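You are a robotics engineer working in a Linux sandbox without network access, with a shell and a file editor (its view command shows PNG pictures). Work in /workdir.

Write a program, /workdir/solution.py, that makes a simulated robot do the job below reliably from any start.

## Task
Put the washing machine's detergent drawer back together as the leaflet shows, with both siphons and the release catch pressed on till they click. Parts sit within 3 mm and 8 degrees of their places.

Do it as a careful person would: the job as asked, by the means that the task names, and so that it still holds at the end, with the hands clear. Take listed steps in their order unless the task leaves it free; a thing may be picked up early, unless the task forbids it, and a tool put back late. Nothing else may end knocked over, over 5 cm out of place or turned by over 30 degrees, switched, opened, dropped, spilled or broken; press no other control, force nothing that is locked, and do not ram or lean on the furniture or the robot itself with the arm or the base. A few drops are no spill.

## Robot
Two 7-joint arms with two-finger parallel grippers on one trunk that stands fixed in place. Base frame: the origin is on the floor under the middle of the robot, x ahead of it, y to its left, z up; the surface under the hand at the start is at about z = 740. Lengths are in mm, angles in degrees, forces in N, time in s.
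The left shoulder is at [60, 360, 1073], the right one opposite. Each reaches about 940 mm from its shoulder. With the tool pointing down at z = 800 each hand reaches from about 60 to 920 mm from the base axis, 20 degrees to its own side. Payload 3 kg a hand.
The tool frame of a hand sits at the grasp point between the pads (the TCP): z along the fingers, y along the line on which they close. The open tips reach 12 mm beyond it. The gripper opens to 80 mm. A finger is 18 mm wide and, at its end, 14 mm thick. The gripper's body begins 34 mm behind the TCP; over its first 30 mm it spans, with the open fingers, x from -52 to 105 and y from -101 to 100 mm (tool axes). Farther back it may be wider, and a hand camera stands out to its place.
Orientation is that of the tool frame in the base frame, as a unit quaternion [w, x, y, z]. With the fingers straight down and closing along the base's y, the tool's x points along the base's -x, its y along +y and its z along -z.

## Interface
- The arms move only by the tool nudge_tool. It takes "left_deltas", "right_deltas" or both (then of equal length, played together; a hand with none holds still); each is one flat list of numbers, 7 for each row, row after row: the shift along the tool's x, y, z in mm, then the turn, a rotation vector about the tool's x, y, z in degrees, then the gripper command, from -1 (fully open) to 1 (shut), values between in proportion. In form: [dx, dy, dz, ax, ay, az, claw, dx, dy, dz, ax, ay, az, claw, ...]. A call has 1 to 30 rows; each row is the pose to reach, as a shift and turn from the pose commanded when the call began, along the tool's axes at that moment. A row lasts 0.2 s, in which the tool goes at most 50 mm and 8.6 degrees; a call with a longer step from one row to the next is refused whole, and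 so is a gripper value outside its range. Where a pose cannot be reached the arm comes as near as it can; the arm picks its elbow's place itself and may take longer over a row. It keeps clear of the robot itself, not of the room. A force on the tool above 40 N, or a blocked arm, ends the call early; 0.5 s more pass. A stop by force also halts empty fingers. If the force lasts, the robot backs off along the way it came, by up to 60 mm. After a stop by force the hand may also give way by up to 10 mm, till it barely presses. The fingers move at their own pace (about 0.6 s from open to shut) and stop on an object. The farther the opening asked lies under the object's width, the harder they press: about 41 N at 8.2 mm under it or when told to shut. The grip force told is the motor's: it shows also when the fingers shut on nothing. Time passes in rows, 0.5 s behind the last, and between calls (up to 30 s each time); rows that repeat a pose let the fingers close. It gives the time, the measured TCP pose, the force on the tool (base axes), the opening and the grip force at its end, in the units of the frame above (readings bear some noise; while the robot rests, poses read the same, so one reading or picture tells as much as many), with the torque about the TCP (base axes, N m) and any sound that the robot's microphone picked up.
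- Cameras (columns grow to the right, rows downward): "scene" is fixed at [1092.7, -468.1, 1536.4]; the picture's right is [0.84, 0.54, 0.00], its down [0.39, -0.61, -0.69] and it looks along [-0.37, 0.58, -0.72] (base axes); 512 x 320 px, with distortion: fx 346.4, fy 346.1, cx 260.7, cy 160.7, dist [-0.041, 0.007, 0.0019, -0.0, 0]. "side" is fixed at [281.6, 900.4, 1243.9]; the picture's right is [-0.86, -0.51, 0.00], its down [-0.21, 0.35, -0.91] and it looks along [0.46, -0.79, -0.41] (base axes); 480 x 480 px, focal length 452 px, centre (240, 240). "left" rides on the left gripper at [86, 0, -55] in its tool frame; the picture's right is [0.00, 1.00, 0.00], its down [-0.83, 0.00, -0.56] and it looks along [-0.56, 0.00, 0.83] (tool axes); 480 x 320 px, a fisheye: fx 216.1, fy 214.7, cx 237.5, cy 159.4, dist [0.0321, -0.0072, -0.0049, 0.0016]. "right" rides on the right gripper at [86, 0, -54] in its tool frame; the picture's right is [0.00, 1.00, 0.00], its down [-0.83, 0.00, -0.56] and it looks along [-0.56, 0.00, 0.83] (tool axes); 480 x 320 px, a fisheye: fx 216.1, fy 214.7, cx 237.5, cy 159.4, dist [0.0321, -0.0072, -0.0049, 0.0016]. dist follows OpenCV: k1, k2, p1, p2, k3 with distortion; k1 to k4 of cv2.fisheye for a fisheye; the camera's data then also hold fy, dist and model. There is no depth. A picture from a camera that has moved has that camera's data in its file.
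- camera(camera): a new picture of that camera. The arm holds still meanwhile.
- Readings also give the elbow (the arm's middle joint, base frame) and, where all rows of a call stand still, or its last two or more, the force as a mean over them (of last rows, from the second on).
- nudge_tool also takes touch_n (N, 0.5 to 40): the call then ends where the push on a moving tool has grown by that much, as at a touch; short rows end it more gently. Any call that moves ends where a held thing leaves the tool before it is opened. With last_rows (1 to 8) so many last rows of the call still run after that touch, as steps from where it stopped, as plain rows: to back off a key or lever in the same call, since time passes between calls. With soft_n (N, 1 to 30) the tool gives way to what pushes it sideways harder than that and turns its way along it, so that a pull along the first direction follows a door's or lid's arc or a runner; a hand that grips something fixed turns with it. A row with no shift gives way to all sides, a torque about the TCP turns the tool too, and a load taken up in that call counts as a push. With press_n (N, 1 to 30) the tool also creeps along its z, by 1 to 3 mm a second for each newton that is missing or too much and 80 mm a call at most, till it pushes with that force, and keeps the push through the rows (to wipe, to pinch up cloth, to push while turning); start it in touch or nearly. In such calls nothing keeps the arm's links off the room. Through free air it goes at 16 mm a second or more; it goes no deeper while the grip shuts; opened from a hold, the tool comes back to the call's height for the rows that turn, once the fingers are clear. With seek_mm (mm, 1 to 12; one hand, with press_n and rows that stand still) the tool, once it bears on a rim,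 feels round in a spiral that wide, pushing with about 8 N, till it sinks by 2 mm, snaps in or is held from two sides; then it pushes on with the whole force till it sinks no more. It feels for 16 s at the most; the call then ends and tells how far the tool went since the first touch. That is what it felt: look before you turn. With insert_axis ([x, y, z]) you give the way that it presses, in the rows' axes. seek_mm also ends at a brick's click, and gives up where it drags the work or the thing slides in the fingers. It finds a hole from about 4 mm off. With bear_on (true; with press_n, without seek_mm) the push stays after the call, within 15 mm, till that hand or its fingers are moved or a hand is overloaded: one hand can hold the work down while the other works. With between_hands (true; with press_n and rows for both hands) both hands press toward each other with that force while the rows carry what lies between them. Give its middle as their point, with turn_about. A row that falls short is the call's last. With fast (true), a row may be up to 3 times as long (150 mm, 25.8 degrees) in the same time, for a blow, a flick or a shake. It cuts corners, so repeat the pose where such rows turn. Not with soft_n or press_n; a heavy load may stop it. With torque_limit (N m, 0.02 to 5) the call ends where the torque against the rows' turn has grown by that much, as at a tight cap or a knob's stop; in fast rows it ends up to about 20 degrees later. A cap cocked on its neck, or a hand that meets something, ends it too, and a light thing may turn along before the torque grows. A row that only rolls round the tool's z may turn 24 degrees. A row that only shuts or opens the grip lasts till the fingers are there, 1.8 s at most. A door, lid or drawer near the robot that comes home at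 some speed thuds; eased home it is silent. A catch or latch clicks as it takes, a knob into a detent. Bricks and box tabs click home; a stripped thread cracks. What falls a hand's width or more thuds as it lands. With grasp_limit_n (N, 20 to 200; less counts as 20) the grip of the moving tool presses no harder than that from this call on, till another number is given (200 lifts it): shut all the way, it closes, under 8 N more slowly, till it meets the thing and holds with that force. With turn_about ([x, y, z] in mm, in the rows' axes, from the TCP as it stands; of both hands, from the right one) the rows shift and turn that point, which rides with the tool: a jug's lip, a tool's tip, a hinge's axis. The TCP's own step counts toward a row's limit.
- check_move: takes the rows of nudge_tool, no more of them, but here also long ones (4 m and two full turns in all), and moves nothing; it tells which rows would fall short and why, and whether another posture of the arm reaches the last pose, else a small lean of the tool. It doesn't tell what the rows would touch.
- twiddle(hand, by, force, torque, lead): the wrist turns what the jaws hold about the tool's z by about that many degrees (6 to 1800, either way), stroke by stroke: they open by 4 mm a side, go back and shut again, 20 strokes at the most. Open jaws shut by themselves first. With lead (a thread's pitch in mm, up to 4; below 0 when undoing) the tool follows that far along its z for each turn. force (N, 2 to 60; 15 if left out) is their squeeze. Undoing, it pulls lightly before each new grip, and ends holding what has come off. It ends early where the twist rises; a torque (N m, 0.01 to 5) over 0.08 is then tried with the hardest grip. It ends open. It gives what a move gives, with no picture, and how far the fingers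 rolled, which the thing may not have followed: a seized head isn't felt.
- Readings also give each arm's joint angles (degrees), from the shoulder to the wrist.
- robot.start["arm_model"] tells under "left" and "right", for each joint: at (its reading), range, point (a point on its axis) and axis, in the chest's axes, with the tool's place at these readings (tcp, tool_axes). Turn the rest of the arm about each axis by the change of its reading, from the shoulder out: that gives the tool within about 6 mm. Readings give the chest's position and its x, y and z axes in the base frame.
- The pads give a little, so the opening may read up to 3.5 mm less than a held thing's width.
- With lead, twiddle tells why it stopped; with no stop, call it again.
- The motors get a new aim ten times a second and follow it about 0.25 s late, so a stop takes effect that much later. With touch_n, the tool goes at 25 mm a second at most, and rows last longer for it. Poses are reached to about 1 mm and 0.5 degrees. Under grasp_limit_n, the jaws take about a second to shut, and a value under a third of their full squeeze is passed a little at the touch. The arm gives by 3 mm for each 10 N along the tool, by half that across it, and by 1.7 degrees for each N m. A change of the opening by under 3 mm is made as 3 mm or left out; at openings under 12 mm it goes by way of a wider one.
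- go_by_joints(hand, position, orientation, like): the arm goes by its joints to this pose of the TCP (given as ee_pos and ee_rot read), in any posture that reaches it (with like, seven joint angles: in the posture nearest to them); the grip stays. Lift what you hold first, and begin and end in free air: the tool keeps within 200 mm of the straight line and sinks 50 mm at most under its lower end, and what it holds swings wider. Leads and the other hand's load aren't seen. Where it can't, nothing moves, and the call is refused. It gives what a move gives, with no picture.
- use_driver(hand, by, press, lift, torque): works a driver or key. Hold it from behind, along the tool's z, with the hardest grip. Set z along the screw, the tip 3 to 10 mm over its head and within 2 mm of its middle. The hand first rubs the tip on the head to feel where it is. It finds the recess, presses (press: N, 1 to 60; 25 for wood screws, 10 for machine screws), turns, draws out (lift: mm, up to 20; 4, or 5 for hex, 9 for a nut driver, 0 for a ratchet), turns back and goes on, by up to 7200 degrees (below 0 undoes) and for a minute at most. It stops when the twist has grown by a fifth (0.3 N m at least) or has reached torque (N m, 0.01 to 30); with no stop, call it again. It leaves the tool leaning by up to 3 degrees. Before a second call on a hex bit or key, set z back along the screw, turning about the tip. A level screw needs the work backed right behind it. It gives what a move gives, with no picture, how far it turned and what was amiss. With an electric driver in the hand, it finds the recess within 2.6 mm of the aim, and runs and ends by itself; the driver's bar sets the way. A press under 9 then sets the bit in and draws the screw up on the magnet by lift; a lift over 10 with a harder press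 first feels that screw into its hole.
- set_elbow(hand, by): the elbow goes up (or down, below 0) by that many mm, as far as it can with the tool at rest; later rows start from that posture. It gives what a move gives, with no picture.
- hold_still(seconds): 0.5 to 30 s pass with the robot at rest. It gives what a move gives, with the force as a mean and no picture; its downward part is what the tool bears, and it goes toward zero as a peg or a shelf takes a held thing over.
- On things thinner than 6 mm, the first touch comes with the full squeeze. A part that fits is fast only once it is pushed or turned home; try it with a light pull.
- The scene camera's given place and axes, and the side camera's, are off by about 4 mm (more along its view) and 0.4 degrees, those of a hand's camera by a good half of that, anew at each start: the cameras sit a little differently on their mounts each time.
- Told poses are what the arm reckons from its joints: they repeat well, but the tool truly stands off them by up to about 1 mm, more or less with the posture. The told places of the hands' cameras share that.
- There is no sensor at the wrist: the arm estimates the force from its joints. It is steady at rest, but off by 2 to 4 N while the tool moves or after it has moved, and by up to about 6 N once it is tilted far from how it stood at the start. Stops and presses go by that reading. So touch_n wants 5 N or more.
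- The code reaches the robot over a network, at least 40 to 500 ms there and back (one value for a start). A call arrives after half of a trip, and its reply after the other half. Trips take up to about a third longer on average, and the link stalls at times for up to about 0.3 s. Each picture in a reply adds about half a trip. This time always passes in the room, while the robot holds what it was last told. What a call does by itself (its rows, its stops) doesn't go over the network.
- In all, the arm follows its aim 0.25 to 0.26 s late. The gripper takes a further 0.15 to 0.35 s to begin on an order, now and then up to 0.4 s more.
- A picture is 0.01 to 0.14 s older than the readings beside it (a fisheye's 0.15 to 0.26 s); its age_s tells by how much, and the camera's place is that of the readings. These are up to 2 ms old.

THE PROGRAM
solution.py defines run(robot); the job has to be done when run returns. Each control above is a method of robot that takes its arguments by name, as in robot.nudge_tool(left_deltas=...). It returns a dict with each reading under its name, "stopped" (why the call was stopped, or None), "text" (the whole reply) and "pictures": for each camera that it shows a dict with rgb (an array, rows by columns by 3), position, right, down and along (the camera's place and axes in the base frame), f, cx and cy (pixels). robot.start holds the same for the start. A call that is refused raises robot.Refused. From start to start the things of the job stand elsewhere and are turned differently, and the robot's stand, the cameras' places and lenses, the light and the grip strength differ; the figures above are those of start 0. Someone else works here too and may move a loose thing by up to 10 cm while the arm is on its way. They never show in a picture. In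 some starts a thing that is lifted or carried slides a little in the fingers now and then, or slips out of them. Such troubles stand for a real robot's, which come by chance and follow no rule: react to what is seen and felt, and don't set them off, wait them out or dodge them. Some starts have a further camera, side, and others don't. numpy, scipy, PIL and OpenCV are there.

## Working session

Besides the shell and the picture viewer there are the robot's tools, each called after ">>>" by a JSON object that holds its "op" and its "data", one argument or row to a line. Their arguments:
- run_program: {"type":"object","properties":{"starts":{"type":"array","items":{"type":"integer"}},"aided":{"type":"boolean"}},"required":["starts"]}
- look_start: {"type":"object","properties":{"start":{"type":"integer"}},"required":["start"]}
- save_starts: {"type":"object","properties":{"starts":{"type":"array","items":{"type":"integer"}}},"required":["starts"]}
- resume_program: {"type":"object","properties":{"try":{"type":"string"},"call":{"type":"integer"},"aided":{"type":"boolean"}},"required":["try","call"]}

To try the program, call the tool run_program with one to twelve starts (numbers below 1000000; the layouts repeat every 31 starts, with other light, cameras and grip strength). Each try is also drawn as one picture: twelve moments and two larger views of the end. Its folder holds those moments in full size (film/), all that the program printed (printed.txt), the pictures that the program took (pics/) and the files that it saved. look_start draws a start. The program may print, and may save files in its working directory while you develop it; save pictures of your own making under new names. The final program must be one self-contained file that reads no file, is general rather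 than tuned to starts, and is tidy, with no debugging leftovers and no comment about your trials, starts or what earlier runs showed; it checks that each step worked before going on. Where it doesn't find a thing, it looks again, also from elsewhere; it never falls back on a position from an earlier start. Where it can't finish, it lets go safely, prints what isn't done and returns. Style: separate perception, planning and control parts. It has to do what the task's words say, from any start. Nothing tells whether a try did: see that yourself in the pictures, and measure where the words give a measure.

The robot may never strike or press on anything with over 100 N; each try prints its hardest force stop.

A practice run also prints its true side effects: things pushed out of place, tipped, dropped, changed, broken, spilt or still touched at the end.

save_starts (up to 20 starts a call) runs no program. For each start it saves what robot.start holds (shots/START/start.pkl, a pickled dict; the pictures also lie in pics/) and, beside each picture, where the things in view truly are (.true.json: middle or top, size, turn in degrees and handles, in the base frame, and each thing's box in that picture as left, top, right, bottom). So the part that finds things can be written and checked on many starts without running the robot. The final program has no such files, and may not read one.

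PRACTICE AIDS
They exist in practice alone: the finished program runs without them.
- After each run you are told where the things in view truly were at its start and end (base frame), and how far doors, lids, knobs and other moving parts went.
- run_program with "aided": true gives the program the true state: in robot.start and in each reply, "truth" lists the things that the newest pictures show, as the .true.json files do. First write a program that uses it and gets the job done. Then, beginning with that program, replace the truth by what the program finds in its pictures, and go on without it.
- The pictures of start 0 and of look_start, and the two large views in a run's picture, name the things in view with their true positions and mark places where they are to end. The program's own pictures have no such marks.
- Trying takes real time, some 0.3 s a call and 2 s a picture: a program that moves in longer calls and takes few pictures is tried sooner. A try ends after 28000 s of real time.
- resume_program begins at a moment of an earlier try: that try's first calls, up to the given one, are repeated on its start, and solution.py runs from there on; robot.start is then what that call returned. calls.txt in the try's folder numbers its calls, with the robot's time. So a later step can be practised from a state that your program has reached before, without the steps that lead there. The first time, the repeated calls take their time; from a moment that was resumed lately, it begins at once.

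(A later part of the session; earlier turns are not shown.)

```bash
cd /workdir && sed -n 251,460p src/60_job.py; cat dev/lib.py; cat dev/t84.py; cat mkin.sh mk.sh final.sh
```

```text
        self.travel(giver.hand, pose @ inverse(giver.grasp))
        self.travel(taker.hand, part.pose @ tool @ back, taker.width + 2 * PLAY)
        try:
            self.scene.gauge(giver, rig.tool(giver.hand), self.both_views(giver.hand))
            if not alike(part, pose, 15, 15):
                raise Setback(f"the {part.name} has slid in the fingers")
            self.move(taker.hand, [[part.pose @ tool @ back], [part.pose @ tool @ shift(0, 0, -25)]], 60)
            self.move(taker.hand, [[part.pose @ tool]], 25, touch_n=12)
            rig.settle(taker.hand, part.pose @ tool, np.zeros(3), 0.7)
            if self.take(taker):
                rig.grip(giver.hand, giver.width + 2 * PLAY - 2)
        finally:
            idle = giver.hand if self.hold is taker else taker.hand
            rig.follow(idle, [[rig.aims[idle] @ back], [rig.aims[idle] @ back @ back]], 60)
        self.check_hold()

    def put_down(self, pose):
        rig, hold = self.rig, self.hold
        hand, thing, height = hold.hand, hold.thing, 5 if hold.thing is self.scene.shell else 18
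        self.travel(hand, raised(pose, height) @ inverse(hold.grasp))
        self.scene.gauge(hold, rig.tool(hand), [rig.look(hand)])
        stop = rig.follow(hand, [[raised(pose, 4) @ inverse(hold.grasp)]], 25, touch_n=15) or rig.lift(hand, -6, 10)
        for _ in range(6):
            if stop or self.lag(hand) > 2.5:
                break
            stop = rig.lift(hand, -2.5, 12)
        self.relax(hand)
        self.check_hold()
        self.scene.put(thing, pose)
        self.release()
        self.confirm(thing, rig.look(hand))

    def lag(self, hand):
        """How far the tool is held up above its aim."""
        return self.rig.tool(hand)[2, 3] - self.rig.aims[hand][2, 3]

    def relax(self, hand):
        if self.lag(hand) > 1:
            self.rig.lift(hand, self.lag(hand) - 0.5, 20)

    def line_up(self, seat, height):
        """Measures the held part and the shell from both hands, then sets the part at a height over its seat."""
        rig, hold, scene = self.rig, self.hold, self.scene
        if not scene.gauge(hold, rig.tool(hold.hand), self.both_views(hold.hand), with_shell=True):
            self.move(hold.hand, [[raised(rig.tool(hold.hand), 80)]], 80)
            self.lose(scene.shell)
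            raise Setback(f"the shell and the {hold.thing.name} don't show clearly")
        goal = scene.shell.pose @ shift(0, 0, height) @ seat @ inverse(hold.grasp)
        if apart(rig.tool(hold.hand), goal)[1] > 20:
            raise Setback(f"the {hold.thing.name} is not in the fingers as it seemed")
        self.move(hold.hand, [[raised(goal, max(0, rig.tool(hold.hand)[2, 3] - goal[2, 3]))], [goal]], 20)
        return goal

    def enter(self, seat):
        """Gets the held part's lower end into its guides."""
        rig, hold = self.rig, self.hold
        self.line_up(seat, hold.thing.entry + 6)
        for width in (2, 3, 3):
            goal = self.line_up(seat, hold.thing.entry + 2.5)
            rig.settle(hold.hand, goal, hold.grasp[:3, 3])
            free = self.lag(hold.hand)
            rig.lift(hold.hand, -8, 7)
            self.check_hold()
            if self.lag(hold.hand) - free < 2:
                return
            self.relax(hold.hand)
            sunk = rig.seek(hold.hand, width)
            self.check_hold()
            if sunk > 3:
                return
            rig.lift(hold.hand, 7, 20)
        raise Setback(f"the {hold.thing.name} does not enter its guides")

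    def push_home(self, seat):
        """Slides the entered part down, and presses till it stops or clicks. Returns whether it went all the way."""
        rig, hold = self.rig, self.hold
        hand, idle = hold.hand, rig.force(hold.hand)[2]

        def height():
            return (inverse(self.scene.shell.pose @ seat) @ rig.tool(hand) @ hold.grasp)[2, 3]

        def most_lag():
            return 15 if hold.thing.clicks else 3 if height() < 1.5 else 9
        stop = rig.lift(hand, -height() - 1, 18)
        while not (stop or rig.clicked) and self.lag(hand) < most_lag():
            stop = rig.lift(hand, -2.5, 12) or rig.force(hand)[2] - min(idle, 0) > 31
        self.relax(hand)
        self.check_hold()
        LAST.append(height())
        return height() < 2.5

    def approach(self, pose):
        """Takes the held part over its seat, and the other hand's camera to its side."""
        rig, hold, scene = self.rig, self.hold, self.scene
        part, hand = hold.thing, hold.hand
        self.park(opposite(hand))
        self.travel(hand, raised(pose, part.entry + 18) @ inverse(hold.grasp))
        points = apply(part.pose, part.shape.edges[:: len(part.shape.edges) // 40, :3])
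        own = unit((rig.tool(hand) @ rig.cameras[hand].told)[:3, 3] - part.middle)
        self.peek(opposite(hand), points - 15 * Z, (190, 230, 280, 340), (28, 40, 52), scene.solids(part),
                  lambda eyes: 5 * (unit((eyes - part.middle)[:, :2]) @ unit(own[:2])) ** 2)

    def insert(self, pose):
        """Fits the held part; one that was nearly home may click as early as it is gripped, or as it is let go."""
        rig, hold = self.rig, self.hold
        part, hand, seat = hold.thing, hold.hand, inverse(self.scene.shell.pose) @ pose
        hold.chances -= 1
        if not (rig.clicked and alike(part, pose, 5, 15)):
            rig.clicked = False
            self.approach(pose)
            try:
                self.enter(seat)
            except Setback:
                if self.hold:
                    rig.lift(hand, 20, 20)
                raise
        down = self.push_home(seat)
        self.release()
        views = self.both_views(hand)
        self.verify(part, seat, views, rig.clicked if part.clicks else down)
        self.park(opposite(hand))

    def verify(self, part, seat, views, felt=True):
        """Notes whether a released part is fitted: by its click, or else by the views and, in doubt, closer ones."""
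        scene = self.scene
        seen = scene.sits(part, seat, views, 2.8 if felt else 2)
        if felt and not (seen or part.clicks):
            seen = scene.sits(part, seat, self.look_around(part.middle, 25, (200, 260), (42, 56, 70), 2), 2.8)
        if felt if part.clicks else seen:
            scene.seated[part] = seat
            scene.put(scene.shell, scene.shell.pose)
        else:
            scene.seated.pop(part, None)
            if seen is None:
                self.lose(part)

    # The job

    def advance(self, thing):
        """Takes the next step with a thing: finds it, picks it up, or takes it to its next place."""
        for _ in self.scene.things:
            lost = [other for other in (self.scene.shell, *self.last_seen, thing) if other.pose is None]
            if not lost:
                break
            self.find(lost[0])
        if not self.hold:
            if thing.reversal is not None and thing.facing < 0.7:
                self.inspect(thing)
            self.pick(thing)
        way = self.planner.choose_way(self.hold, aside=self.hold.chances < 1)
        if way.taker:
            self.hand_over(way.pose, way.taker)
        elif way.home:
            self.insert(way.pose)
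        else:
            self.put_down(way.pose)

    def assemble(self):
        """Fits the missing parts in their order. Returns whether all are fitted."""
        scene = self.scene
        return all(self.persist(lambda: self.advance(part), lambda: part in scene.seated) for part in scene.parts)

    def review(self):
        """Looks the finished drawer over, since a part that doesn't click may have come out of its seat."""
        views = self.look_around(self.scene.shell.middle, 100, (270, 330), (50, 62), 3)
        for part, seat in list(self.scene.seated.items()):
            if not part.clicks:
                self.verify(part, seat, views)
        self.reviewed = True

    def shell_is_placed(self):
        return self.scene.shell.pose is not None and not self.hold and not self.planner.worth_moving_shell()

    def withdraw(self):
        """Sets down what is still held and takes both hands away."""
        if self.hold:
            self.put_down(self.planner.choose_way(self.hold, aside=True).pose)
        for hand in HANDS:
            self.park(hand)

    def clear(self):
        return not self.hold and all(apart(self.rig.tool(hand), Planner.PARKING[hand])[0] < 10 for hand in HANDS)

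    def persist(self, step, done, attempts=ATTEMPTS):
        """Repeats a step till it has done its work. Returns whether it has."""
        for _ in range(attempts):
            if done():
                break
            try:
                step()
            except Exception as trouble:
                self.trouble = trouble
        return done()

    def run(self):
        scene = self.scene
        if self.persist(lambda: scene.chart(self.survey()), lambda: scene.leaflet.pose is not None, 3):
            self.last_seen = {thing: None for thing in scene.things if thing.pose is None}
            self.persist(lambda: self.advance(scene.shell), self.shell_is_placed, 8)
            if self.assemble():
                self.persist(self.review, lambda: self.reviewed, 2)
                self.assemble()
        missing = ", ".join(part.name for part in scene.parts if part not in scene.seated)
        print(f"Not fitted: {missing}. The last setback: {self.trouble}." if missing else "The drawer is put together.")
        if not self.persist(self.withdraw, self.clear, 4):
            print(f"The hands could not be taken away: {self.trouble}.")


def run(robot):
    Job(robot).run()
import glob,pickle,sys,os
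os.environ.setdefault('OPENBLAS_NUM_THREADS','1')
sys.path+=['/workdir','/workdir/dev']
_src=''.join(open(f).read() for f in sorted(glob.glob('/workdir/src/[0-9]*.py')))
open('/workdir/tmp/all.py','w').write(_src)
exec(compile(_src,'/workdir/tmp/all.py','exec'))
from sheet import sheet
def toolpose(d,h):
    q=d[h+'_ee_rot']; return frame(Rotation.from_quat([q[1],q[2],q[3],q[0]]).as_matrix(),d[h+'_ee_pos'])
CAM=frame(np.array([[0,1,0],[-0.8267,0,-0.5625],[-0.5625,0,0.8267]]).T,(86,0,-54.5))
def newmounts(): return {'left':Camera(frame(CAM[:3,:3],(84.96,-1.74,-55.76))),'right':Camera(frame(CAM[:3,:3],(85.43,-0.25,-53.68)))}
def load(run,tag='',mounts=None):
    mounts=mounts or newmounts(); V=[]
    for f in sorted(glob.glob(f'/workdir/runs/{run}*/snap_*{tag}*.pkl')):
        d=pickle.load(open(f,'rb')); h=d['cam']
        v=View(d['pictures'][h],mounts[h],[(gripper(d[k+'_opening']),toolpose(d,k)) for k in('left','right')]); v.data=d; v.hand=h; V.append(v)
    return V
def virt(v,t,half,n,items=(),others=(),gamma=0.8,up=Z):
    t=np.asarray(t,float); c=v.pose[:3,3]; a=unit(t-c); ex=unit(np.cross(a,up)); ey=np.cross(a,ex)
    hw,hh=half if isinstance(half,tuple) else (half,half); res=2*hw/n
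    u,w=np.meshgrid(np.arange(-hw,hw,res),np.arange(-hh,hh,res))
    px=v.project(t+u[...,None]*ex+w[...,None]*ey)[0].astype(np.float32)
    im=cv2.remap(v.rgb[...,::-1].copy(),px,None,cv2.INTER_CUBIC); im=(255*(im/255.)**gamma).astype(np.uint8)
    for k,(shape,pose) in enumerate(items):
        p=apply(pose,shape.outline(apply(inverse(pose),c))[0]); p=p[v.sees(p,[*others,*(x for j,x in enumerate(items) if j!=k)])]
        q=(p-c)/((p-c)@a)[:,None]*np.linalg.norm(t-c)
        for x,y in zip((q@ex+hw)/res,(q@ey+hh)/res): cv2.circle(im,(int(round(x*4)),int(round(y*4))),4,[(0,0,255),(255,0,255),(0,255,0)][k%3],-1,cv2.LINE_AA,2)
    return im
def save(name,ims,cols,labels=None): cv2.imwrite(f'/workdir/tmp/{name}.png',sheet(ims,cols,labels if labels is not None else list(range(len(ims)))))
def dims(bodyviews,span=2,others=()):
    """linear solve for face offsets; bodyviews: list of (Unknown, views)"""
    sh=bodyviews[0][0].shape; nb=len(sh.boxes); n=6*nb+7*len(sh.cylinders)
    A=np.eye(n)/3**2; b=np.zeros(n)
    for body,views in bodyviews:
      for v in views:
        t=edge_terms(body,v,others,span)
        if t is None: continue
        off,cl,jb,_,idx,_=t; E=sh.edges[idx]; m=jb[:,:3]@body.tail[:3,:3]; J=np.zeros((len(off),n))
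        for i,e in enumerate(E):
            o=int(e[13])
            if o<0: continue
            if o<nb:
                for nn in (e[6:9],e[9:12]):
                    ax=int(np.abs(nn).argmax()); J[i,6*o+2*ax+(nn[ax]>0)]=m[i,ax]
            else:
                k=6*nb+7*(o-nb); J[i,k:k+2]=m[i,:2]
                if not e[6:9].any(): J[i,k+2]=np.linalg.norm(m[i])
                else:
                    J[i,k+3+(e[8]>0)]=m[i,2]; c=sh.cylinders[o-nb]; rad=unit(np.r_[e[:2]-c[:2],0])
                    J[i,k+2 if rad@e[9:12]>0 else k+5+(e[8]>0)]=m[i]@rad
        w=cl/(1+(off/(0.5*span))**2)**2; A+=(J.T*w)@J; b+=(J.T*w)@off
    x=np.linalg.solve(A,b); s=np.sqrt(np.diag(np.linalg.inv(A)))
    f=lambda v,k: f'{v+x[k]:7.1f}'+(' ' if s[k]<.3 else '~' if s[k]<1 else '?')
    for o,bx in enumerate(sh.boxes): print('box',o,*[f(bx[k],6*o+k) for k in range(6)],'  d',np.round(x[6*o:6*o+6],1))
    for o,c in enumerate(sh.cylinders): print('cyl',o,*[f(c[k],6*nb+7*o+k) for k in range(7)])
np.set_printoptions(suppress=True,precision=2,linewidth=170)
_d=open('/workdir/dev/dbg.py').read(); exec(_d[_d.index('def tpose'):])
from truth import truth
def startviews(i):
    d=pickle.load(open(f'/workdir/shots/{i}/start.pkl','rb')); m=newmounts(); V=[]
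    for h in ('left','right'):
        v=View(d['pictures'][h],m[h],[(gripper(d[k+'_opening']),toolpose(d,k)) for k in('left','right')]); v.data=d; v.hand=h; V.append(v)
    return V
class FakeRobot:
    def __init__(s,i): s.start=pickle.load(open(f'/workdir/shots/{i%31}/start.pkl','rb'))
def snap(run,n,cams):
    d=pickle.load(open(glob.glob(f'/workdir/runs/{run}/snap_{n:03d}_*.pkl')[0],'rb')); h=d['cam']
    v=View(d['pictures'][h],cams[h],[(gripper(d[k+'_opening']),toolpose(d,k)) for k in('left','right')]); v.data=d; v.hand=h; v.n=n; return v
def state(run,n):
    """scene and cameras as they were at the last advance before snap n"""
    call=pickle.load(open(glob.glob(f'/workdir/runs/{run}/snap_{n:03d}_*.pkl')[0],'rb'))['call']
    fs=sorted(glob.glob(f'/workdir/runs/{run}/state_*.pkl')); f=[x for x in fs if int(x[-8:-4])<call][-1]
    return unstate(pickle.load(open(f,'rb')))
def unstate(s):
    sc=_SC; cams=newmounts()
    for t in [*sc.things,sc.leaflet]: t.pose=s['poses'][t.name]
    for t in sc.things: t.facing=s['facing'][t.name]
    sc.by={t.name:t for t in sc.things}; sc.seated={sc.by[k]:v for k,v in s['seated'].items()}; sc.low,sc.high=s['low'],s['high']
    for h in cams: cams[h].mount.__dict__.update(s['mounts'][h]); cams[h].told=cams[h].mount.tail; cams[h].table_tints=list(s['tints'][h])
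    sc.hold=s['hold']
    return sc,cams
_SC=Scene()
def recall(f):
    '''scene, method name and arguments of a recorded perception call'''
    c=pickle.load(open(f,'rb')); sc,cams=unstate(c['state']); run=f.split('/')[-2]; links=[l[2] for l in _ARM.links]
    def dec(x):
        if x[0]=='T': return sc.by[x[1]]
        if x[0]=='H': return Hold(x[1],sc.by[x[2]],x[3],x[4])
        if x[0]=='L': return [dec(y) for y in x[1]]
        if x[0]=='V':
            v=snap(run,x[1],cams); d=v.data; v.limbs=list(zip([gripper(d[v.hand+'_opening']),gripper(d[opposite(v.hand)+'_opening']),*links],x[2])); v.truth={t['name']:t for t in d.get('truth',[])}; return v
        return x[1]
    return sc,c['name'],[dec(x) for x in c['args']]
def calls(run,name='',n=None): return sorted(glob.glob(f'/workdir/runs/{run}/call_{"*" if n is None else "%03d"%n}_{name}*.pkl'))
_ARM=Rig(FakeRobot(0)).arms['left']
NAMES={'shell':'detergent drawer shell','blue siphon':'blue siphon','green siphon':'green siphon','cover':'siphon cover','release catch':'release catch','sieve':'fluff sieve','gate':'liquid gate','basket':'tab basket','front panel':'front panel','block':'slotted block'}
def over(v,items,others=(),k=2):
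    im=cv2.resize(v.rgb[...,::-1],None,fx=k,fy=k,interpolation=cv2.INTER_CUBIC)
    for j,(shape,pose) in enumerate(items):
        p=apply(pose,shape.outline(apply(inverse(pose),v.eye))[0]); p=p[v.sees(p,others)]
        for x,y in (v.project(p)[0]+.5)*k-.5: cv2.circle(im,(int(round(x*4)),int(round(y*4))),4,[(0,0,255),(0,255,0),(255,0,255)][j%3],-1,cv2.LINE_AA,2)
    return im
def charted(r):
    c=pickle.load(open('/workdir/tmp/charts.pkl','rb'))[r]; V=load(r)[:len(c['own'])]; sc=Scene()
    for v,o,m in zip(V,c['own'],c['mount']): v.own.delta=o; v.mount.delta=m
    for t in [*sc.things,sc.leaflet]: t.pose=c['poses'][t.name]
    sc.by={t.name:t for t in sc.things}; sc.low,sc.high=c['low'],c['high']
    return sc,V
RUNS=[f'011_start{i}' for i in range(31,42)]+['009_start19','009_start27','012_start34','012_start36','012_start51']
exec(open('/workdir/dev/lib.py').read())
import re
CASES={'0':25,'10':25,'19':33,'27':33,'30':51,'35':26,'37':34,'7':25,'33':20}
def rum(s):
    """(wide views, close view triples) of the first rummage"""
    L=[l for l in open(f'/workdir/runs/027_start{s}/log.txt') if l.startswith(('-- sightings (sieve','-- scrutinise (sieve','!! SET'))]
    i=next(i for i,l in enumerate(L) if ' 130 ' in l and int(re.findall(r'v(\d+)',l)[0])>CASES[s])
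    vs=lambda l:[int(x) for x in re.findall(r'v(\d+)',l)]
    close=[]
    for l in L[i+1:]:
        if l.startswith('!!'): break
        if 'scrut' in l: close.append(vs(l))
    return vs(L[i]),close,L[i:i+8]
def cue(v,axis):
    bent=(np.indices(v.rgb.shape[1::-1]).T-v.centre)/v.focal
    radius=np.linalg.norm(bent,axis=2,keepdims=True)+1e-9; angle=radius/np.polyval(v.lens,radius**2)
    rays=np.concatenate([bent/radius*np.sin(angle),np.cos(angle)],2)@v.pose[:3,:3].T
    P=v.eye+rays*(TABLE+20-v.eye[2])/np.minimum(rays[...,2:],-0.1)
    pale,L=v.share('pale'),np.log(v.lab[...,0]+5)
    px=[v.project(P+k*axis)[0] for k in range(-90,91,15)]
    ref=np.percentile([sample(L*(pale>128),p) for p in px],75,axis=0)
    rough=np.abs(L-cv2.GaussianBlur(L,(0,0),1.2)); rough=cv2.medianBlur((cv2.GaussianBlur(rough,(0,0),1.0)*2000).clip(0,255).astype(np.uint8),11)/2000
    return pale/255*np.clip((ref-L-0.15)/0.2,0,1),pale/255*np.clip(rough/0.06,0,1)
if __name__=='__main__':
    ims=[];lab=[]
    for s in CASES:
        run=f'027_start{s}'; wide,close,L=rum(s); sc,cams=state(run,wide[0]); T=None
        print(s,*[l[l.index('->'):][:150].replace('  ',' ').strip() for l in L[:7] if '->' in l and ' 40) ' not in l],sep='\n   ')
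        for n in wide:
            v=snap(run,n,cams); T=T or [t for t in v.data['truth'] if 'sieve' in t['name']][0]
            ims.append(virt(v,T['centre'],80,220)); a,b=cue(v,sc.shell.pose[:3,0]); v.rgb=(255*np.dstack([a,b,0*a])).astype(np.uint8); ims.append(virt(v,T['centre'],80,220,gamma=1)); lab+=[f'{s} {n}','']
        print('   true',T['centre'])
    save('a',ims,6,lab)
#!/bin/bash
cd /workdir; cat src/[0-9]*.py dev/dbg.py dev/hooks.py > solution.py
echo "DROP='$1'; SEED=${2:-0}" >> solution.py; cat dev/dropin.py >> solution.py
cd tmp; python -c "exec(open('../solution.py').read())" && echo built
#!/bin/bash
cd /workdir; cat src/[0-9]*.py dev/dbg.py dev/hooks.py > solution.py
if [ -n "$1" ]; then echo "DROP='$1'; SEED=${2:-0}" >> solution.py; cat dev/drop.py >> solution.py; fi
cd tmp; python -c "exec(open('../solution.py').read())" && echo built
#!/bin/bash
cd /workdir; python - <<'P'
import glob
parts=[''.join(l for l in open(f) if 'LAST' not in l).strip('\n') for f in sorted(glob.glob('src/[0-9]*.py'))]
open('tmp/final.py','w').write('\n\n\n'.join(parts)+'\n')
P
cd tmp; python -c "exec(open('final.py').read())" && echo built; awk 'length>120{print "long "FNR}' final.py; wc -l final.py
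[ "$1" = go ] && cp final.py ../solution.py
```

```bash
cd /workdir && ./mk.sh && nproc && free -g | head -2
```

```text
built
2
               total        used        free      shared  buff/cache   available
Mem:               3           0           3           0           0           3
```

>>> {"op": "run_program", "data": {
  "starts": [310,311,312,313,314,315,316,317,318,319,320,321]
}}

```text
start 310: the program ran to its end; ended at 868 s after 456 calls; force stops 0; side effects: none; picture: runs/028_start310/film.png
truly, at the start (base frame, mm): detergent drawer shell middle [635.0, 102.0, 760.0], turned 53.0 degrees; liquid gate middle [793.0, -187.0, 774.0], turned -87.0 degrees; fluff sieve middle [797.0, -256.0, 774.0], turned -87.0 degrees; tab basket middle [735.0, -95.0, 767.0], turned -4.0 degrees; siphon cover middle [852.0, 434.0, 750.0], turned 12.0 degrees; front panel middle [660.0, 330.0, 773.0], turned -123.0 degrees; blue siphon middle [873.0, 58.0, 749.0], turned -135.0 degrees; green siphon middle [670.0, -240.0, 749.0], turned 70.0 degrees; release catch middle [658.0, -181.0, 751.0], turned -128.0 degrees; slotted block middle [795.0, -221.0, 750.0], turned -87.0 degrees
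truly, at the end (base frame, mm): detergent drawer shell middle [519.0, -7.0, 760.0], turned 68.0 degrees; liquid gate middle [567.0, -21.0, 772.0], turned 68.0 degrees; fluff sieve middle [508.0, 95.0, 772.0], turned 68.0 degrees; tab basket middle [446.0, -59.0, 771.0], turned 68.0 degrees; siphon cover middle [511.0, -29.0, 784.0], turned 68.0 degrees; front panel middle [470.0, -128.0, 774.0], turned 68.0 degrees; blue siphon middle [494.0, -70.0, 759.0], turned 94.0 degrees; green siphon middle [528.0, 13.0, 759.0], turned -44.0 degrees; release catch middle [557.0, 85.0, 779.0], turned -111.0 degrees
The drawer is put together.

start 311: the program ran to its end; ended at 920 s after 449 calls; force stops 0; side effects: none; picture: runs/028_start311/film.png
truly, at the start (base frame, mm): detergent drawer shell middle [540.0, -203.0, 760.0], turned -79.0 degrees; liquid gate middle [817.0, -219.0, 774.0], turned -79.0 degrees; fluff sieve middle [830.0, -288.0, 774.0], turned -79.0 degrees; tab basket middle [583.0, -527.0, 767.0], turned 99.0 degrees; siphon cover middle [793.0, 231.0, 750.0], turned 173.0 degrees; front panel middle [512.0, 266.0, 773.0], turned 71.0 degrees; blue siphon middle [643.0, 171.0, 749.0], turned -166.0 degrees; green siphon middle [764.0, 107.0, 749.0], turned 77.0 degrees; release catch middle [725.0, -166.0, 751.0], turned -122.0 degrees; slotted block middle [823.0, -253.0, 750.0], turned -79.0 degrees
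truly, at the end (base frame, mm): detergent drawer shell middle [521.0, -91.0, 760.0], turned -94.0 degrees; liquid gate middle [471.0, -93.0, 772.0], turned -94.0 degrees; fluff sieve middle [562.0, -185.0, 772.0], turned -94.0 degrees; tab basket middle [575.0, -18.0, 771.0], turned 86.0 degrees; siphon cover middle [522.0, -68.0, 784.0], turned -94.0 degrees; front panel middle [530.0, 39.0, 774.0], turned -94.0 degrees; blue siphon middle [526.0, -24.0, 759.0], turned -118.0 degrees; green siphon middle [519.0, -113.0, 759.0], turned -94.0 degrees; release catch middle [514.0, -191.0, 779.0], turned -94.0 degrees
The drawer is put together.

start 312: the program ran to its end; ended at 996 s after 500 calls; force stops 0; side effects: none; picture: runs/028_start312/film.png
truly, at the start (base frame, mm): detergent drawer shell middle [740.0, 71.0, 760.0], turned 170.0 degrees; liquid gate middle [803.0, -88.0, 774.0], turned -81.0 degrees; fluff sieve middle [814.0, -157.0, 774.0], turned -81.0 degrees; tab basket middle [650.0, -374.0, 767.0], turned -113.0 degrees; siphon cover middle [756.0, 360.0, 750.0], turned -99.0 degrees; front panel middle [529.0, 434.0, 773.0], turned -105.0 degrees; blue siphon middle [873.0, 255.0, 749.0], turned 58.0 degrees; green siphon middle [609.0, -195.0, 749.0], turned 61.0 degrees; release catch middle [540.0, -15.0, 751.0], turned 79.0 degrees; slotted block middle [808.0, -123.0, 750.0], turned -81.0 degrees
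truly, at the end (base frame, mm): detergent drawer shell middle [505.0, 161.0, 760.0], turned -174.0 degrees; liquid gate middle [493.0, 209.0, 772.0], turned 6.0 degrees; fluff sieve middle [420.0, 104.0, 772.0], turned 7.0 degrees; tab basket middle [586.0, 121.0, 771.0], turned 6.0 degrees; siphon cover middle [527.0, 164.0, 784.0], turned -174.0 degrees; front panel middle [633.0, 176.0, 774.0], turned -174.0 degrees; blue siphon middle [572.0, 169.0, 759.0], turned -107.0 degrees; green siphon middle [483.0, 159.0, 759.0], turned 7.0 degrees; release catch middle [406.0, 151.0, 779.0], turned -174.0 degrees
The drawer is put together.

start 313: the program ran to its end; ended at 862 s after 440 calls; force stops 0; side effects: none; picture: runs/028_start313/film.png
truly, at the start (base frame, mm): detergent drawer shell middle [736.0, 7.0, 760.0], turned 45.0 degrees; liquid gate middle [777.0, -277.0, 774.0], turned -74.0 degrees; fluff sieve middle [797.0, -344.0, 774.0], turned -74.0 degrees; tab basket middle [567.0, -270.0, 767.0], turned -141.0 degrees; siphon cover middle [828.0, 292.0, 750.0], turned 21.0 degrees; front panel middle [693.0, 455.0, 773.0], turned 155.0 degrees; blue siphon middle [673.0, 260.0, 749.0], turned 6.0 degrees; green siphon middle [682.0, -379.0, 749.0], turned 4.0 degrees; release catch middle [839.0, -182.0, 751.0], turned 12.0 degrees; slotted block middle [787.0, -310.0, 750.0], turned -74.0 degrees
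truly, at the end (base frame, mm): detergent drawer shell middle [520.0, 14.0, 760.0], turned 91.0 degrees; liquid gate middle [569.0, 20.0, 772.0], turned -89.0 degrees; fluff sieve middle [470.0, 104.0, 772.0], turned 91.0 degrees; tab basket middle [472.0, -63.0, 771.0], turned 91.0 degrees; siphon cover middle [520.0, -9.0, 784.0], turned 91.0 degrees; front panel middle [522.0, -117.0, 774.0], turned 91.0 degrees; blue siphon middle [521.0, -54.0, 759.0], turned 91.0 degrees; green siphon middle [520.0, 36.0, 759.0], turned -179.0 degrees; release catch middle [518.0, 113.0, 779.0], turned 92.0 degrees
The drawer is put together.

start 314: the program ran to its end; ended at 734 s after 399 calls; force stops 0; side effects: none; picture: runs/028_start314/film.png
truly, at the start (base frame, mm): detergent drawer shell middle [633.0, 205.0, 760.0], turned 47.0 degrees; liquid gate middle [737.0, -111.0, 774.0], turned -113.0 degrees; fluff sieve middle [709.0, -176.0, 774.0], turned -113.0 degrees; tab basket middle [637.0, -11.0, 767.0], turned -117.0 degrees; siphon cover middle [842.0, 338.0, 750.0], turned 82.0 degrees; front panel middle [611.0, 539.0, 773.0], turned -62.0 degrees; blue siphon middle [695.0, 449.0, 749.0], turned -152.0 degrees; green siphon middle [785.0, 18.0, 749.0], turned -21.0 degrees; release catch middle [829.0, -58.0, 751.0], turned 67.0 degrees
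truly, at the end (base frame, mm): detergent drawer shell middle [458.0, 54.0, 760.0], turned 91.0 degrees; liquid gate middle [507.0, 61.0, 772.0], turned -89.0 degrees; fluff sieve middle [407.0, 144.0, 772.0], turned 91.0 degrees; tab basket middle [411.0, -23.0, 771.0], turned -88.0 degrees; siphon cover middle [459.0, 31.0, 784.0], turned 91.0 degrees; front panel middle [462.0, -76.0, 774.0], turned 91.0 degrees; blue siphon middle [460.0, -14.0, 759.0], turned -178.0 degrees; green siphon middle [458.0, 76.0, 759.0], turned -179.0 degrees; release catch middle [456.0, 154.0, 779.0], turned 93.0 degrees
The drawer is put together.

start 315: the program ran to its end; ended at 911 s after 427 calls; force stops 0; side effects: none; picture: runs/028_start315/film.png
truly, at the start (base frame, mm): detergent drawer shell middle [613.0, 23.0, 760.0], turned -15.0 degrees; liquid gate middle [818.0, -261.0, 774.0], turned -82.0 degrees; fluff sieve middle [827.0, -331.0, 774.0], turned -82.0 degrees; tab basket middle [727.0, -178.0, 767.0], turned -59.0 degrees; siphon cover middle [710.0, 234.0, 750.0], turned 163.0 degrees; front panel middle [579.0, 390.0, 773.0], turned -20.0 degrees; blue siphon middle [828.0, 88.0, 749.0], turned 151.0 degrees; green siphon middle [871.0, -116.0, 749.0], turned -18.0 degrees; release catch middle [814.0, -181.0, 751.0], turned -48.0 degrees; slotted block middle [823.0, -296.0, 750.0], turned -82.0 degrees
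truly, at the end (base frame, mm): detergent drawer shell middle [535.0, 4.0, 760.0], turned -45.0 degrees; liquid gate middle [504.0, -35.0, 772.0], turned -45.0 degrees; fluff sieve middle [634.0, -25.0, 772.0], turned -45.0 degrees; tab basket middle [516.0, 92.0, 771.0], turned -45.0 degrees; siphon cover middle [519.0, 20.0, 784.0], turned 135.0 degrees; front panel middle [443.0, 96.0, 774.0], turned -45.0 degrees; blue siphon middle [487.0, 51.0, 759.0], turned -66.0 degrees; green siphon middle [551.0, -12.0, 759.0], turned -45.0 degrees; release catch middle [606.0, -67.0, 779.0], turned -45.0 degrees
The drawer is put together.

start 316: the program ran to its end; ended at 847 s after 433 calls; force stops 0; side effects: none; picture: runs/028_start316/film.png
truly, at the start (base frame, mm): detergent drawer shell middle [733.0, 9.0, 760.0], turned -89.0 degrees; liquid gate middle [851.0, -228.0, 774.0], turned -124.0 degrees; fluff sieve middle [812.0, -286.0, 774.0], turned -124.0 degrees; tab basket middle [726.0, -477.0, 767.0], turned -8.0 degrees; siphon cover middle [801.0, 248.0, 750.0], turned -175.0 degrees; front panel middle [553.0, 341.0, 773.0], turned 75.0 degrees; blue siphon middle [869.0, 65.0, 749.0], turned 155.0 degrees; green siphon middle [563.0, -59.0, 749.0], turned 119.0 degrees; release catch middle [672.0, -246.0, 751.0], turned -43.0 degrees; slotted block middle [832.0, -257.0, 750.0], turned -124.0 degrees
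truly, at the end (base frame, mm): detergent drawer shell middle [507.0, 100.0, 760.0], turned -179.0 degrees; liquid gate middle [501.0, 149.0, 772.0], turned -179.0 degrees; fluff sieve middle [417.0, 50.0, 772.0], turned 1.0 degrees; tab basket middle [583.0, 53.0, 771.0], turned 1.0 degrees; siphon cover middle [530.0, 101.0, 784.0], turned 1.0 degrees; front panel middle [637.0, 103.0, 774.0], turned -179.0 degrees; blue siphon middle [575.0, 101.0, 759.0], turned 23.0 degrees; green siphon middle [485.0, 100.0, 759.0], turned 17.0 degrees; release catch middle [407.0, 99.0, 779.0], turned 1.0 degrees
The drawer is put together.

start 317: the program ran to its end; ended at 1014 s after 496 calls; force stops 0; side effects: none; picture: runs/028_start317/film.png
truly, at the start (base frame, mm): detergent drawer shell middle [605.0, 23.0, 760.0], turned 145.0 degrees; liquid gate middle [781.0, -328.0, 774.0], turned -78.0 degrees; fluff sieve middle [795.0, -397.0, 774.0], turned -78.0 degrees; tab basket middle [593.0, -284.0, 767.0], turned -61.0 degrees; siphon cover middle [731.0, 408.0, 750.0], turned 110.0 degrees; front panel middle [539.0, 310.0, 773.0], turned 51.0 degrees; blue siphon middle [793.0, 125.0, 749.0], turned 166.0 degrees; green siphon middle [903.0, -418.0, 749.0], turned -124.0 degrees; release catch middle [867.0, -40.0, 751.0], turned 46.0 degrees; slotted block middle [788.0, -363.0, 750.0], turned -78.0 degrees
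truly, at the end (base frame, mm): detergent drawer shell middle [528.0, 60.0, 760.0], turned 176.0 degrees; liquid gate middle [526.0, 109.0, 773.0], turned -5.0 degrees; fluff sieve middle [434.0, 18.0, 772.0], turned -4.0 degrees; tab basket middle [599.0, 4.0, 771.0], turned -4.0 degrees; siphon cover middle [550.0, 58.0, 784.0], turned -4.0 degrees; front panel middle [658.0, 49.0, 774.0], turned 176.0 degrees; blue siphon middle [596.0, 54.0, 759.0], turned 99.0 degrees; green siphon middle [506.0, 61.0, 759.0], turned 62.0 degrees; release catch middle [429.0, 68.0, 779.0], turned 176.0 degrees
The drawer is put together.

start 318: the program ran to its end; ended at 903 s after 449 calls; force stops 0; side effects: none; picture: runs/028_start318/film.png
truly, at the start (base frame, mm): detergent drawer shell middle [720.0, -57.0, 760.0], turned -180.0 degrees; liquid gate middle [739.0, -277.0, 774.0], turned -96.0 degrees; fluff sieve middle [732.0, -347.0, 774.0], turned -96.0 degrees; tab basket middle [818.0, -475.0, 767.0], turned -170.0 degrees; siphon cover middle [817.0, 353.0, 750.0], turned -62.0 degrees; front panel middle [753.0, 143.0, 773.0], turned 159.0 degrees; blue siphon middle [627.0, 127.0, 749.0], turned -80.0 degrees; green siphon middle [850.0, 89.0, 749.0], turned 138.0 degrees; release catch middle [880.0, -285.0, 751.0], turned -75.0 degrees; slotted block middle [736.0, -312.0, 750.0], turned -96.0 degrees
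truly, at the end (base frame, mm): detergent drawer shell middle [541.0, -135.0, 760.0], turned -105.0 degrees; liquid gate middle [492.0, -127.0, 772.0], turned -105.0 degrees; fluff sieve middle [564.0, -235.0, 772.0], turned -105.0 degrees; tab basket middle [608.0, -74.0, 771.0], turned 75.0 degrees; siphon cover middle [546.0, -112.0, 784.0], turned -105.0 degrees; front panel middle [576.0, -9.0, 774.0], turned -105.0 degrees; blue siphon middle [559.0, -69.0, 759.0], turned 75.0 degrees; release catch middle [515.0, -231.0, 779.0], turned 74.0 degrees
The drawer is put together.

start 319: the program ran to its end; ended at 858 s after 431 calls; force stops 0; side effects: none; picture: runs/028_start319/film.png
truly, at the start (base frame, mm): detergent drawer shell middle [696.0, 2.0, 760.0], turned 171.0 degrees; liquid gate middle [823.0, -169.0, 774.0], turned -126.0 degrees; fluff sieve middle [781.0, -225.0, 774.0], turned -126.0 degrees; tab basket middle [692.0, -341.0, 767.0], turned -64.0 degrees; siphon cover middle [807.0, 326.0, 750.0], turned 65.0 degrees; front panel middle [811.0, 160.0, 773.0], turned 96.0 degrees; blue siphon middle [680.0, 240.0, 749.0], turned -43.0 degrees; green siphon middle [864.0, 11.0, 749.0], turned -53.0 degrees; release catch middle [642.0, -144.0, 751.0], turned 92.0 degrees; slotted block middle [802.0, -197.0, 750.0], turned -126.0 degrees
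truly, at the end (base frame, mm): detergent drawer shell middle [508.0, 43.0, 760.0], turned -174.0 degrees; liquid gate middle [497.0, 92.0, 772.0], turned -174.0 degrees; fluff sieve middle [422.0, -15.0, 772.0], turned -174.0 degrees; tab basket middle [588.0, 2.0, 771.0], turned 6.0 degrees; siphon cover middle [530.0, 46.0, 784.0], turned 6.0 degrees; front panel middle [637.0, 56.0, 774.0], turned -174.0 degrees; blue siphon middle [575.0, 50.0, 759.0], turned 6.0 degrees; release catch middle [408.0, 33.0, 779.0], turned -174.0 degrees
The drawer is put together.

start 320: the program ran to its end; ended at 810 s after 439 calls; force stops 0; side effects: none; picture: runs/028_start320/film.png
truly, at the start (base frame, mm): detergent drawer shell middle [676.0, -80.0, 760.0], turned -116.0 degrees; liquid gate middle [714.0, -276.0, 774.0], turned -98.0 degrees; fluff sieve middle [704.0, -345.0, 774.0], turned -98.0 degrees; tab basket middle [697.0, -511.0, 767.0], turned -120.0 degrees; siphon cover middle [800.0, 409.0, 750.0], turned 23.0 degrees; front panel middle [532.0, 224.0, 773.0], turned 147.0 degrees; blue siphon middle [765.0, 193.0, 749.0], turned -115.0 degrees; green siphon middle [729.0, -420.0, 749.0], turned -47.0 degrees; release catch middle [791.0, -337.0, 751.0], turned -106.0 degrees; slotted block middle [709.0, -310.0, 750.0], turned -98.0 degrees
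truly, at the end (base frame, mm): detergent drawer shell middle [566.0, -96.0, 760.0], turned -116.0 degrees; liquid gate middle [519.0, -80.0, 772.0], turned 64.0 degrees; fluff sieve middle [571.0, -199.0, 772.0], turned -116.0 degrees; tab basket middle [644.0, -49.0, 771.0], turned 65.0 degrees; siphon cover middle [576.0, -75.0, 784.0], turned 64.0 degrees; front panel middle [622.0, 22.0, 774.0], turned -116.0 degrees; blue siphon middle [595.0, -35.0, 759.0], turned 64.0 degrees; release catch middle [523.0, -186.0, 779.0], turned 64.0 degrees; slotted block middle [709.0, -310.0, 750.0], turned -98.0 degrees
The drawer is put together.

start 321: the program ran to its end; ended at 722 s after 414 calls; force stops 0; side effects: none; picture: runs/028_start321/film.png
truly, at the start (base frame, mm): detergent drawer shell middle [797.0, -75.0, 760.0], turned 171.0 degrees; liquid gate middle [767.0, -230.0, 774.0], turned -81.0 degrees; fluff sieve middle [778.0, -299.0, 774.0], turned -81.0 degrees; tab basket middle [595.0, -163.0, 767.0], turned -145.0 degrees; siphon cover middle [656.0, 179.0, 750.0], turned -64.0 degrees; front panel middle [833.0, 295.0, 773.0], turned -138.0 degrees; blue siphon middle [585.0, 301.0, 749.0], turned -144.0 degrees; green siphon middle [667.0, -397.0, 749.0], turned 14.0 degrees; release catch middle [775.0, -383.0, 751.0], turned 165.0 degrees; slotted block middle [772.0, -264.0, 750.0], turned -81.0 degrees
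truly, at the end (base frame, mm): detergent drawer shell middle [522.0, 34.0, 760.0], turned 97.0 degrees; liquid gate middle [570.0, 45.0, 772.0], turned -83.0 degrees; fluff sieve middle [463.0, 118.0, 772.0], turned -83.0 degrees; tab basket middle [482.0, -47.0, 771.0], turned 96.0 degrees; siphon cover middle [525.0, 12.0, 784.0], turned -83.0 degrees; front panel middle [537.0, -96.0, 774.0], turned 97.0 degrees; blue siphon middle [530.0, -34.0, 759.0], turned -83.0 degrees; green siphon middle [519.0, 56.0, 759.0], turned -78.0 degrees; release catch middle [510.0, 133.0, 779.0], turned 96.0 degrees
The drawer is put together.
```

```bash
cd /workdir && ./sb 028; ls runs/028_start310 | grep -v -E '^(snap|call_|state)' ; df -h /workdir | tail -1
```

```text
028_start310: green siphon is not where it was
028_start311: shell is not where it was
028_start312: blue siphon is not where it was;2 blue siphon slipped out of the fingers
028_start313: !! REFUSED go_by_joints it found no way there; nothing moved;release catch is not where it was
028_start314: 
028_start315: 
028_start316: 
028_start317: blue siphon is not where it was
028_start318: 
028_start319: shell is not where it was
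028_start320: 
028_start321: !! REFUSED go_by_joints it found no way there; nothing moved
calls.txt
film
film.png
log.txt
pics
printed.txt
solution.py
/dev/vda        252G   12G   70G  14% /
```

```bash
cd /workdir && timeout 500 python dev/t84.py 2>&1 | cut -c1-200 | grep -E 'true|^[0-9]'
```

```text
0
   true [505.0, 90.0, 760.0]
10
   true [582.0, -170.0, 749.0]
19
   true [561.0, 68.0, 786.0]
27
   true [530.0, -111.0, 793.0]
30
   true [573.0, -15.0, 764.0]
35
   true [409.0, 124.0, 784.0]
37
   true [587.0, 69.0, 771.0]
7
   true [540.0, 26.0, 786.0]
33
   true [594.0, 122.0, 766.0]
```

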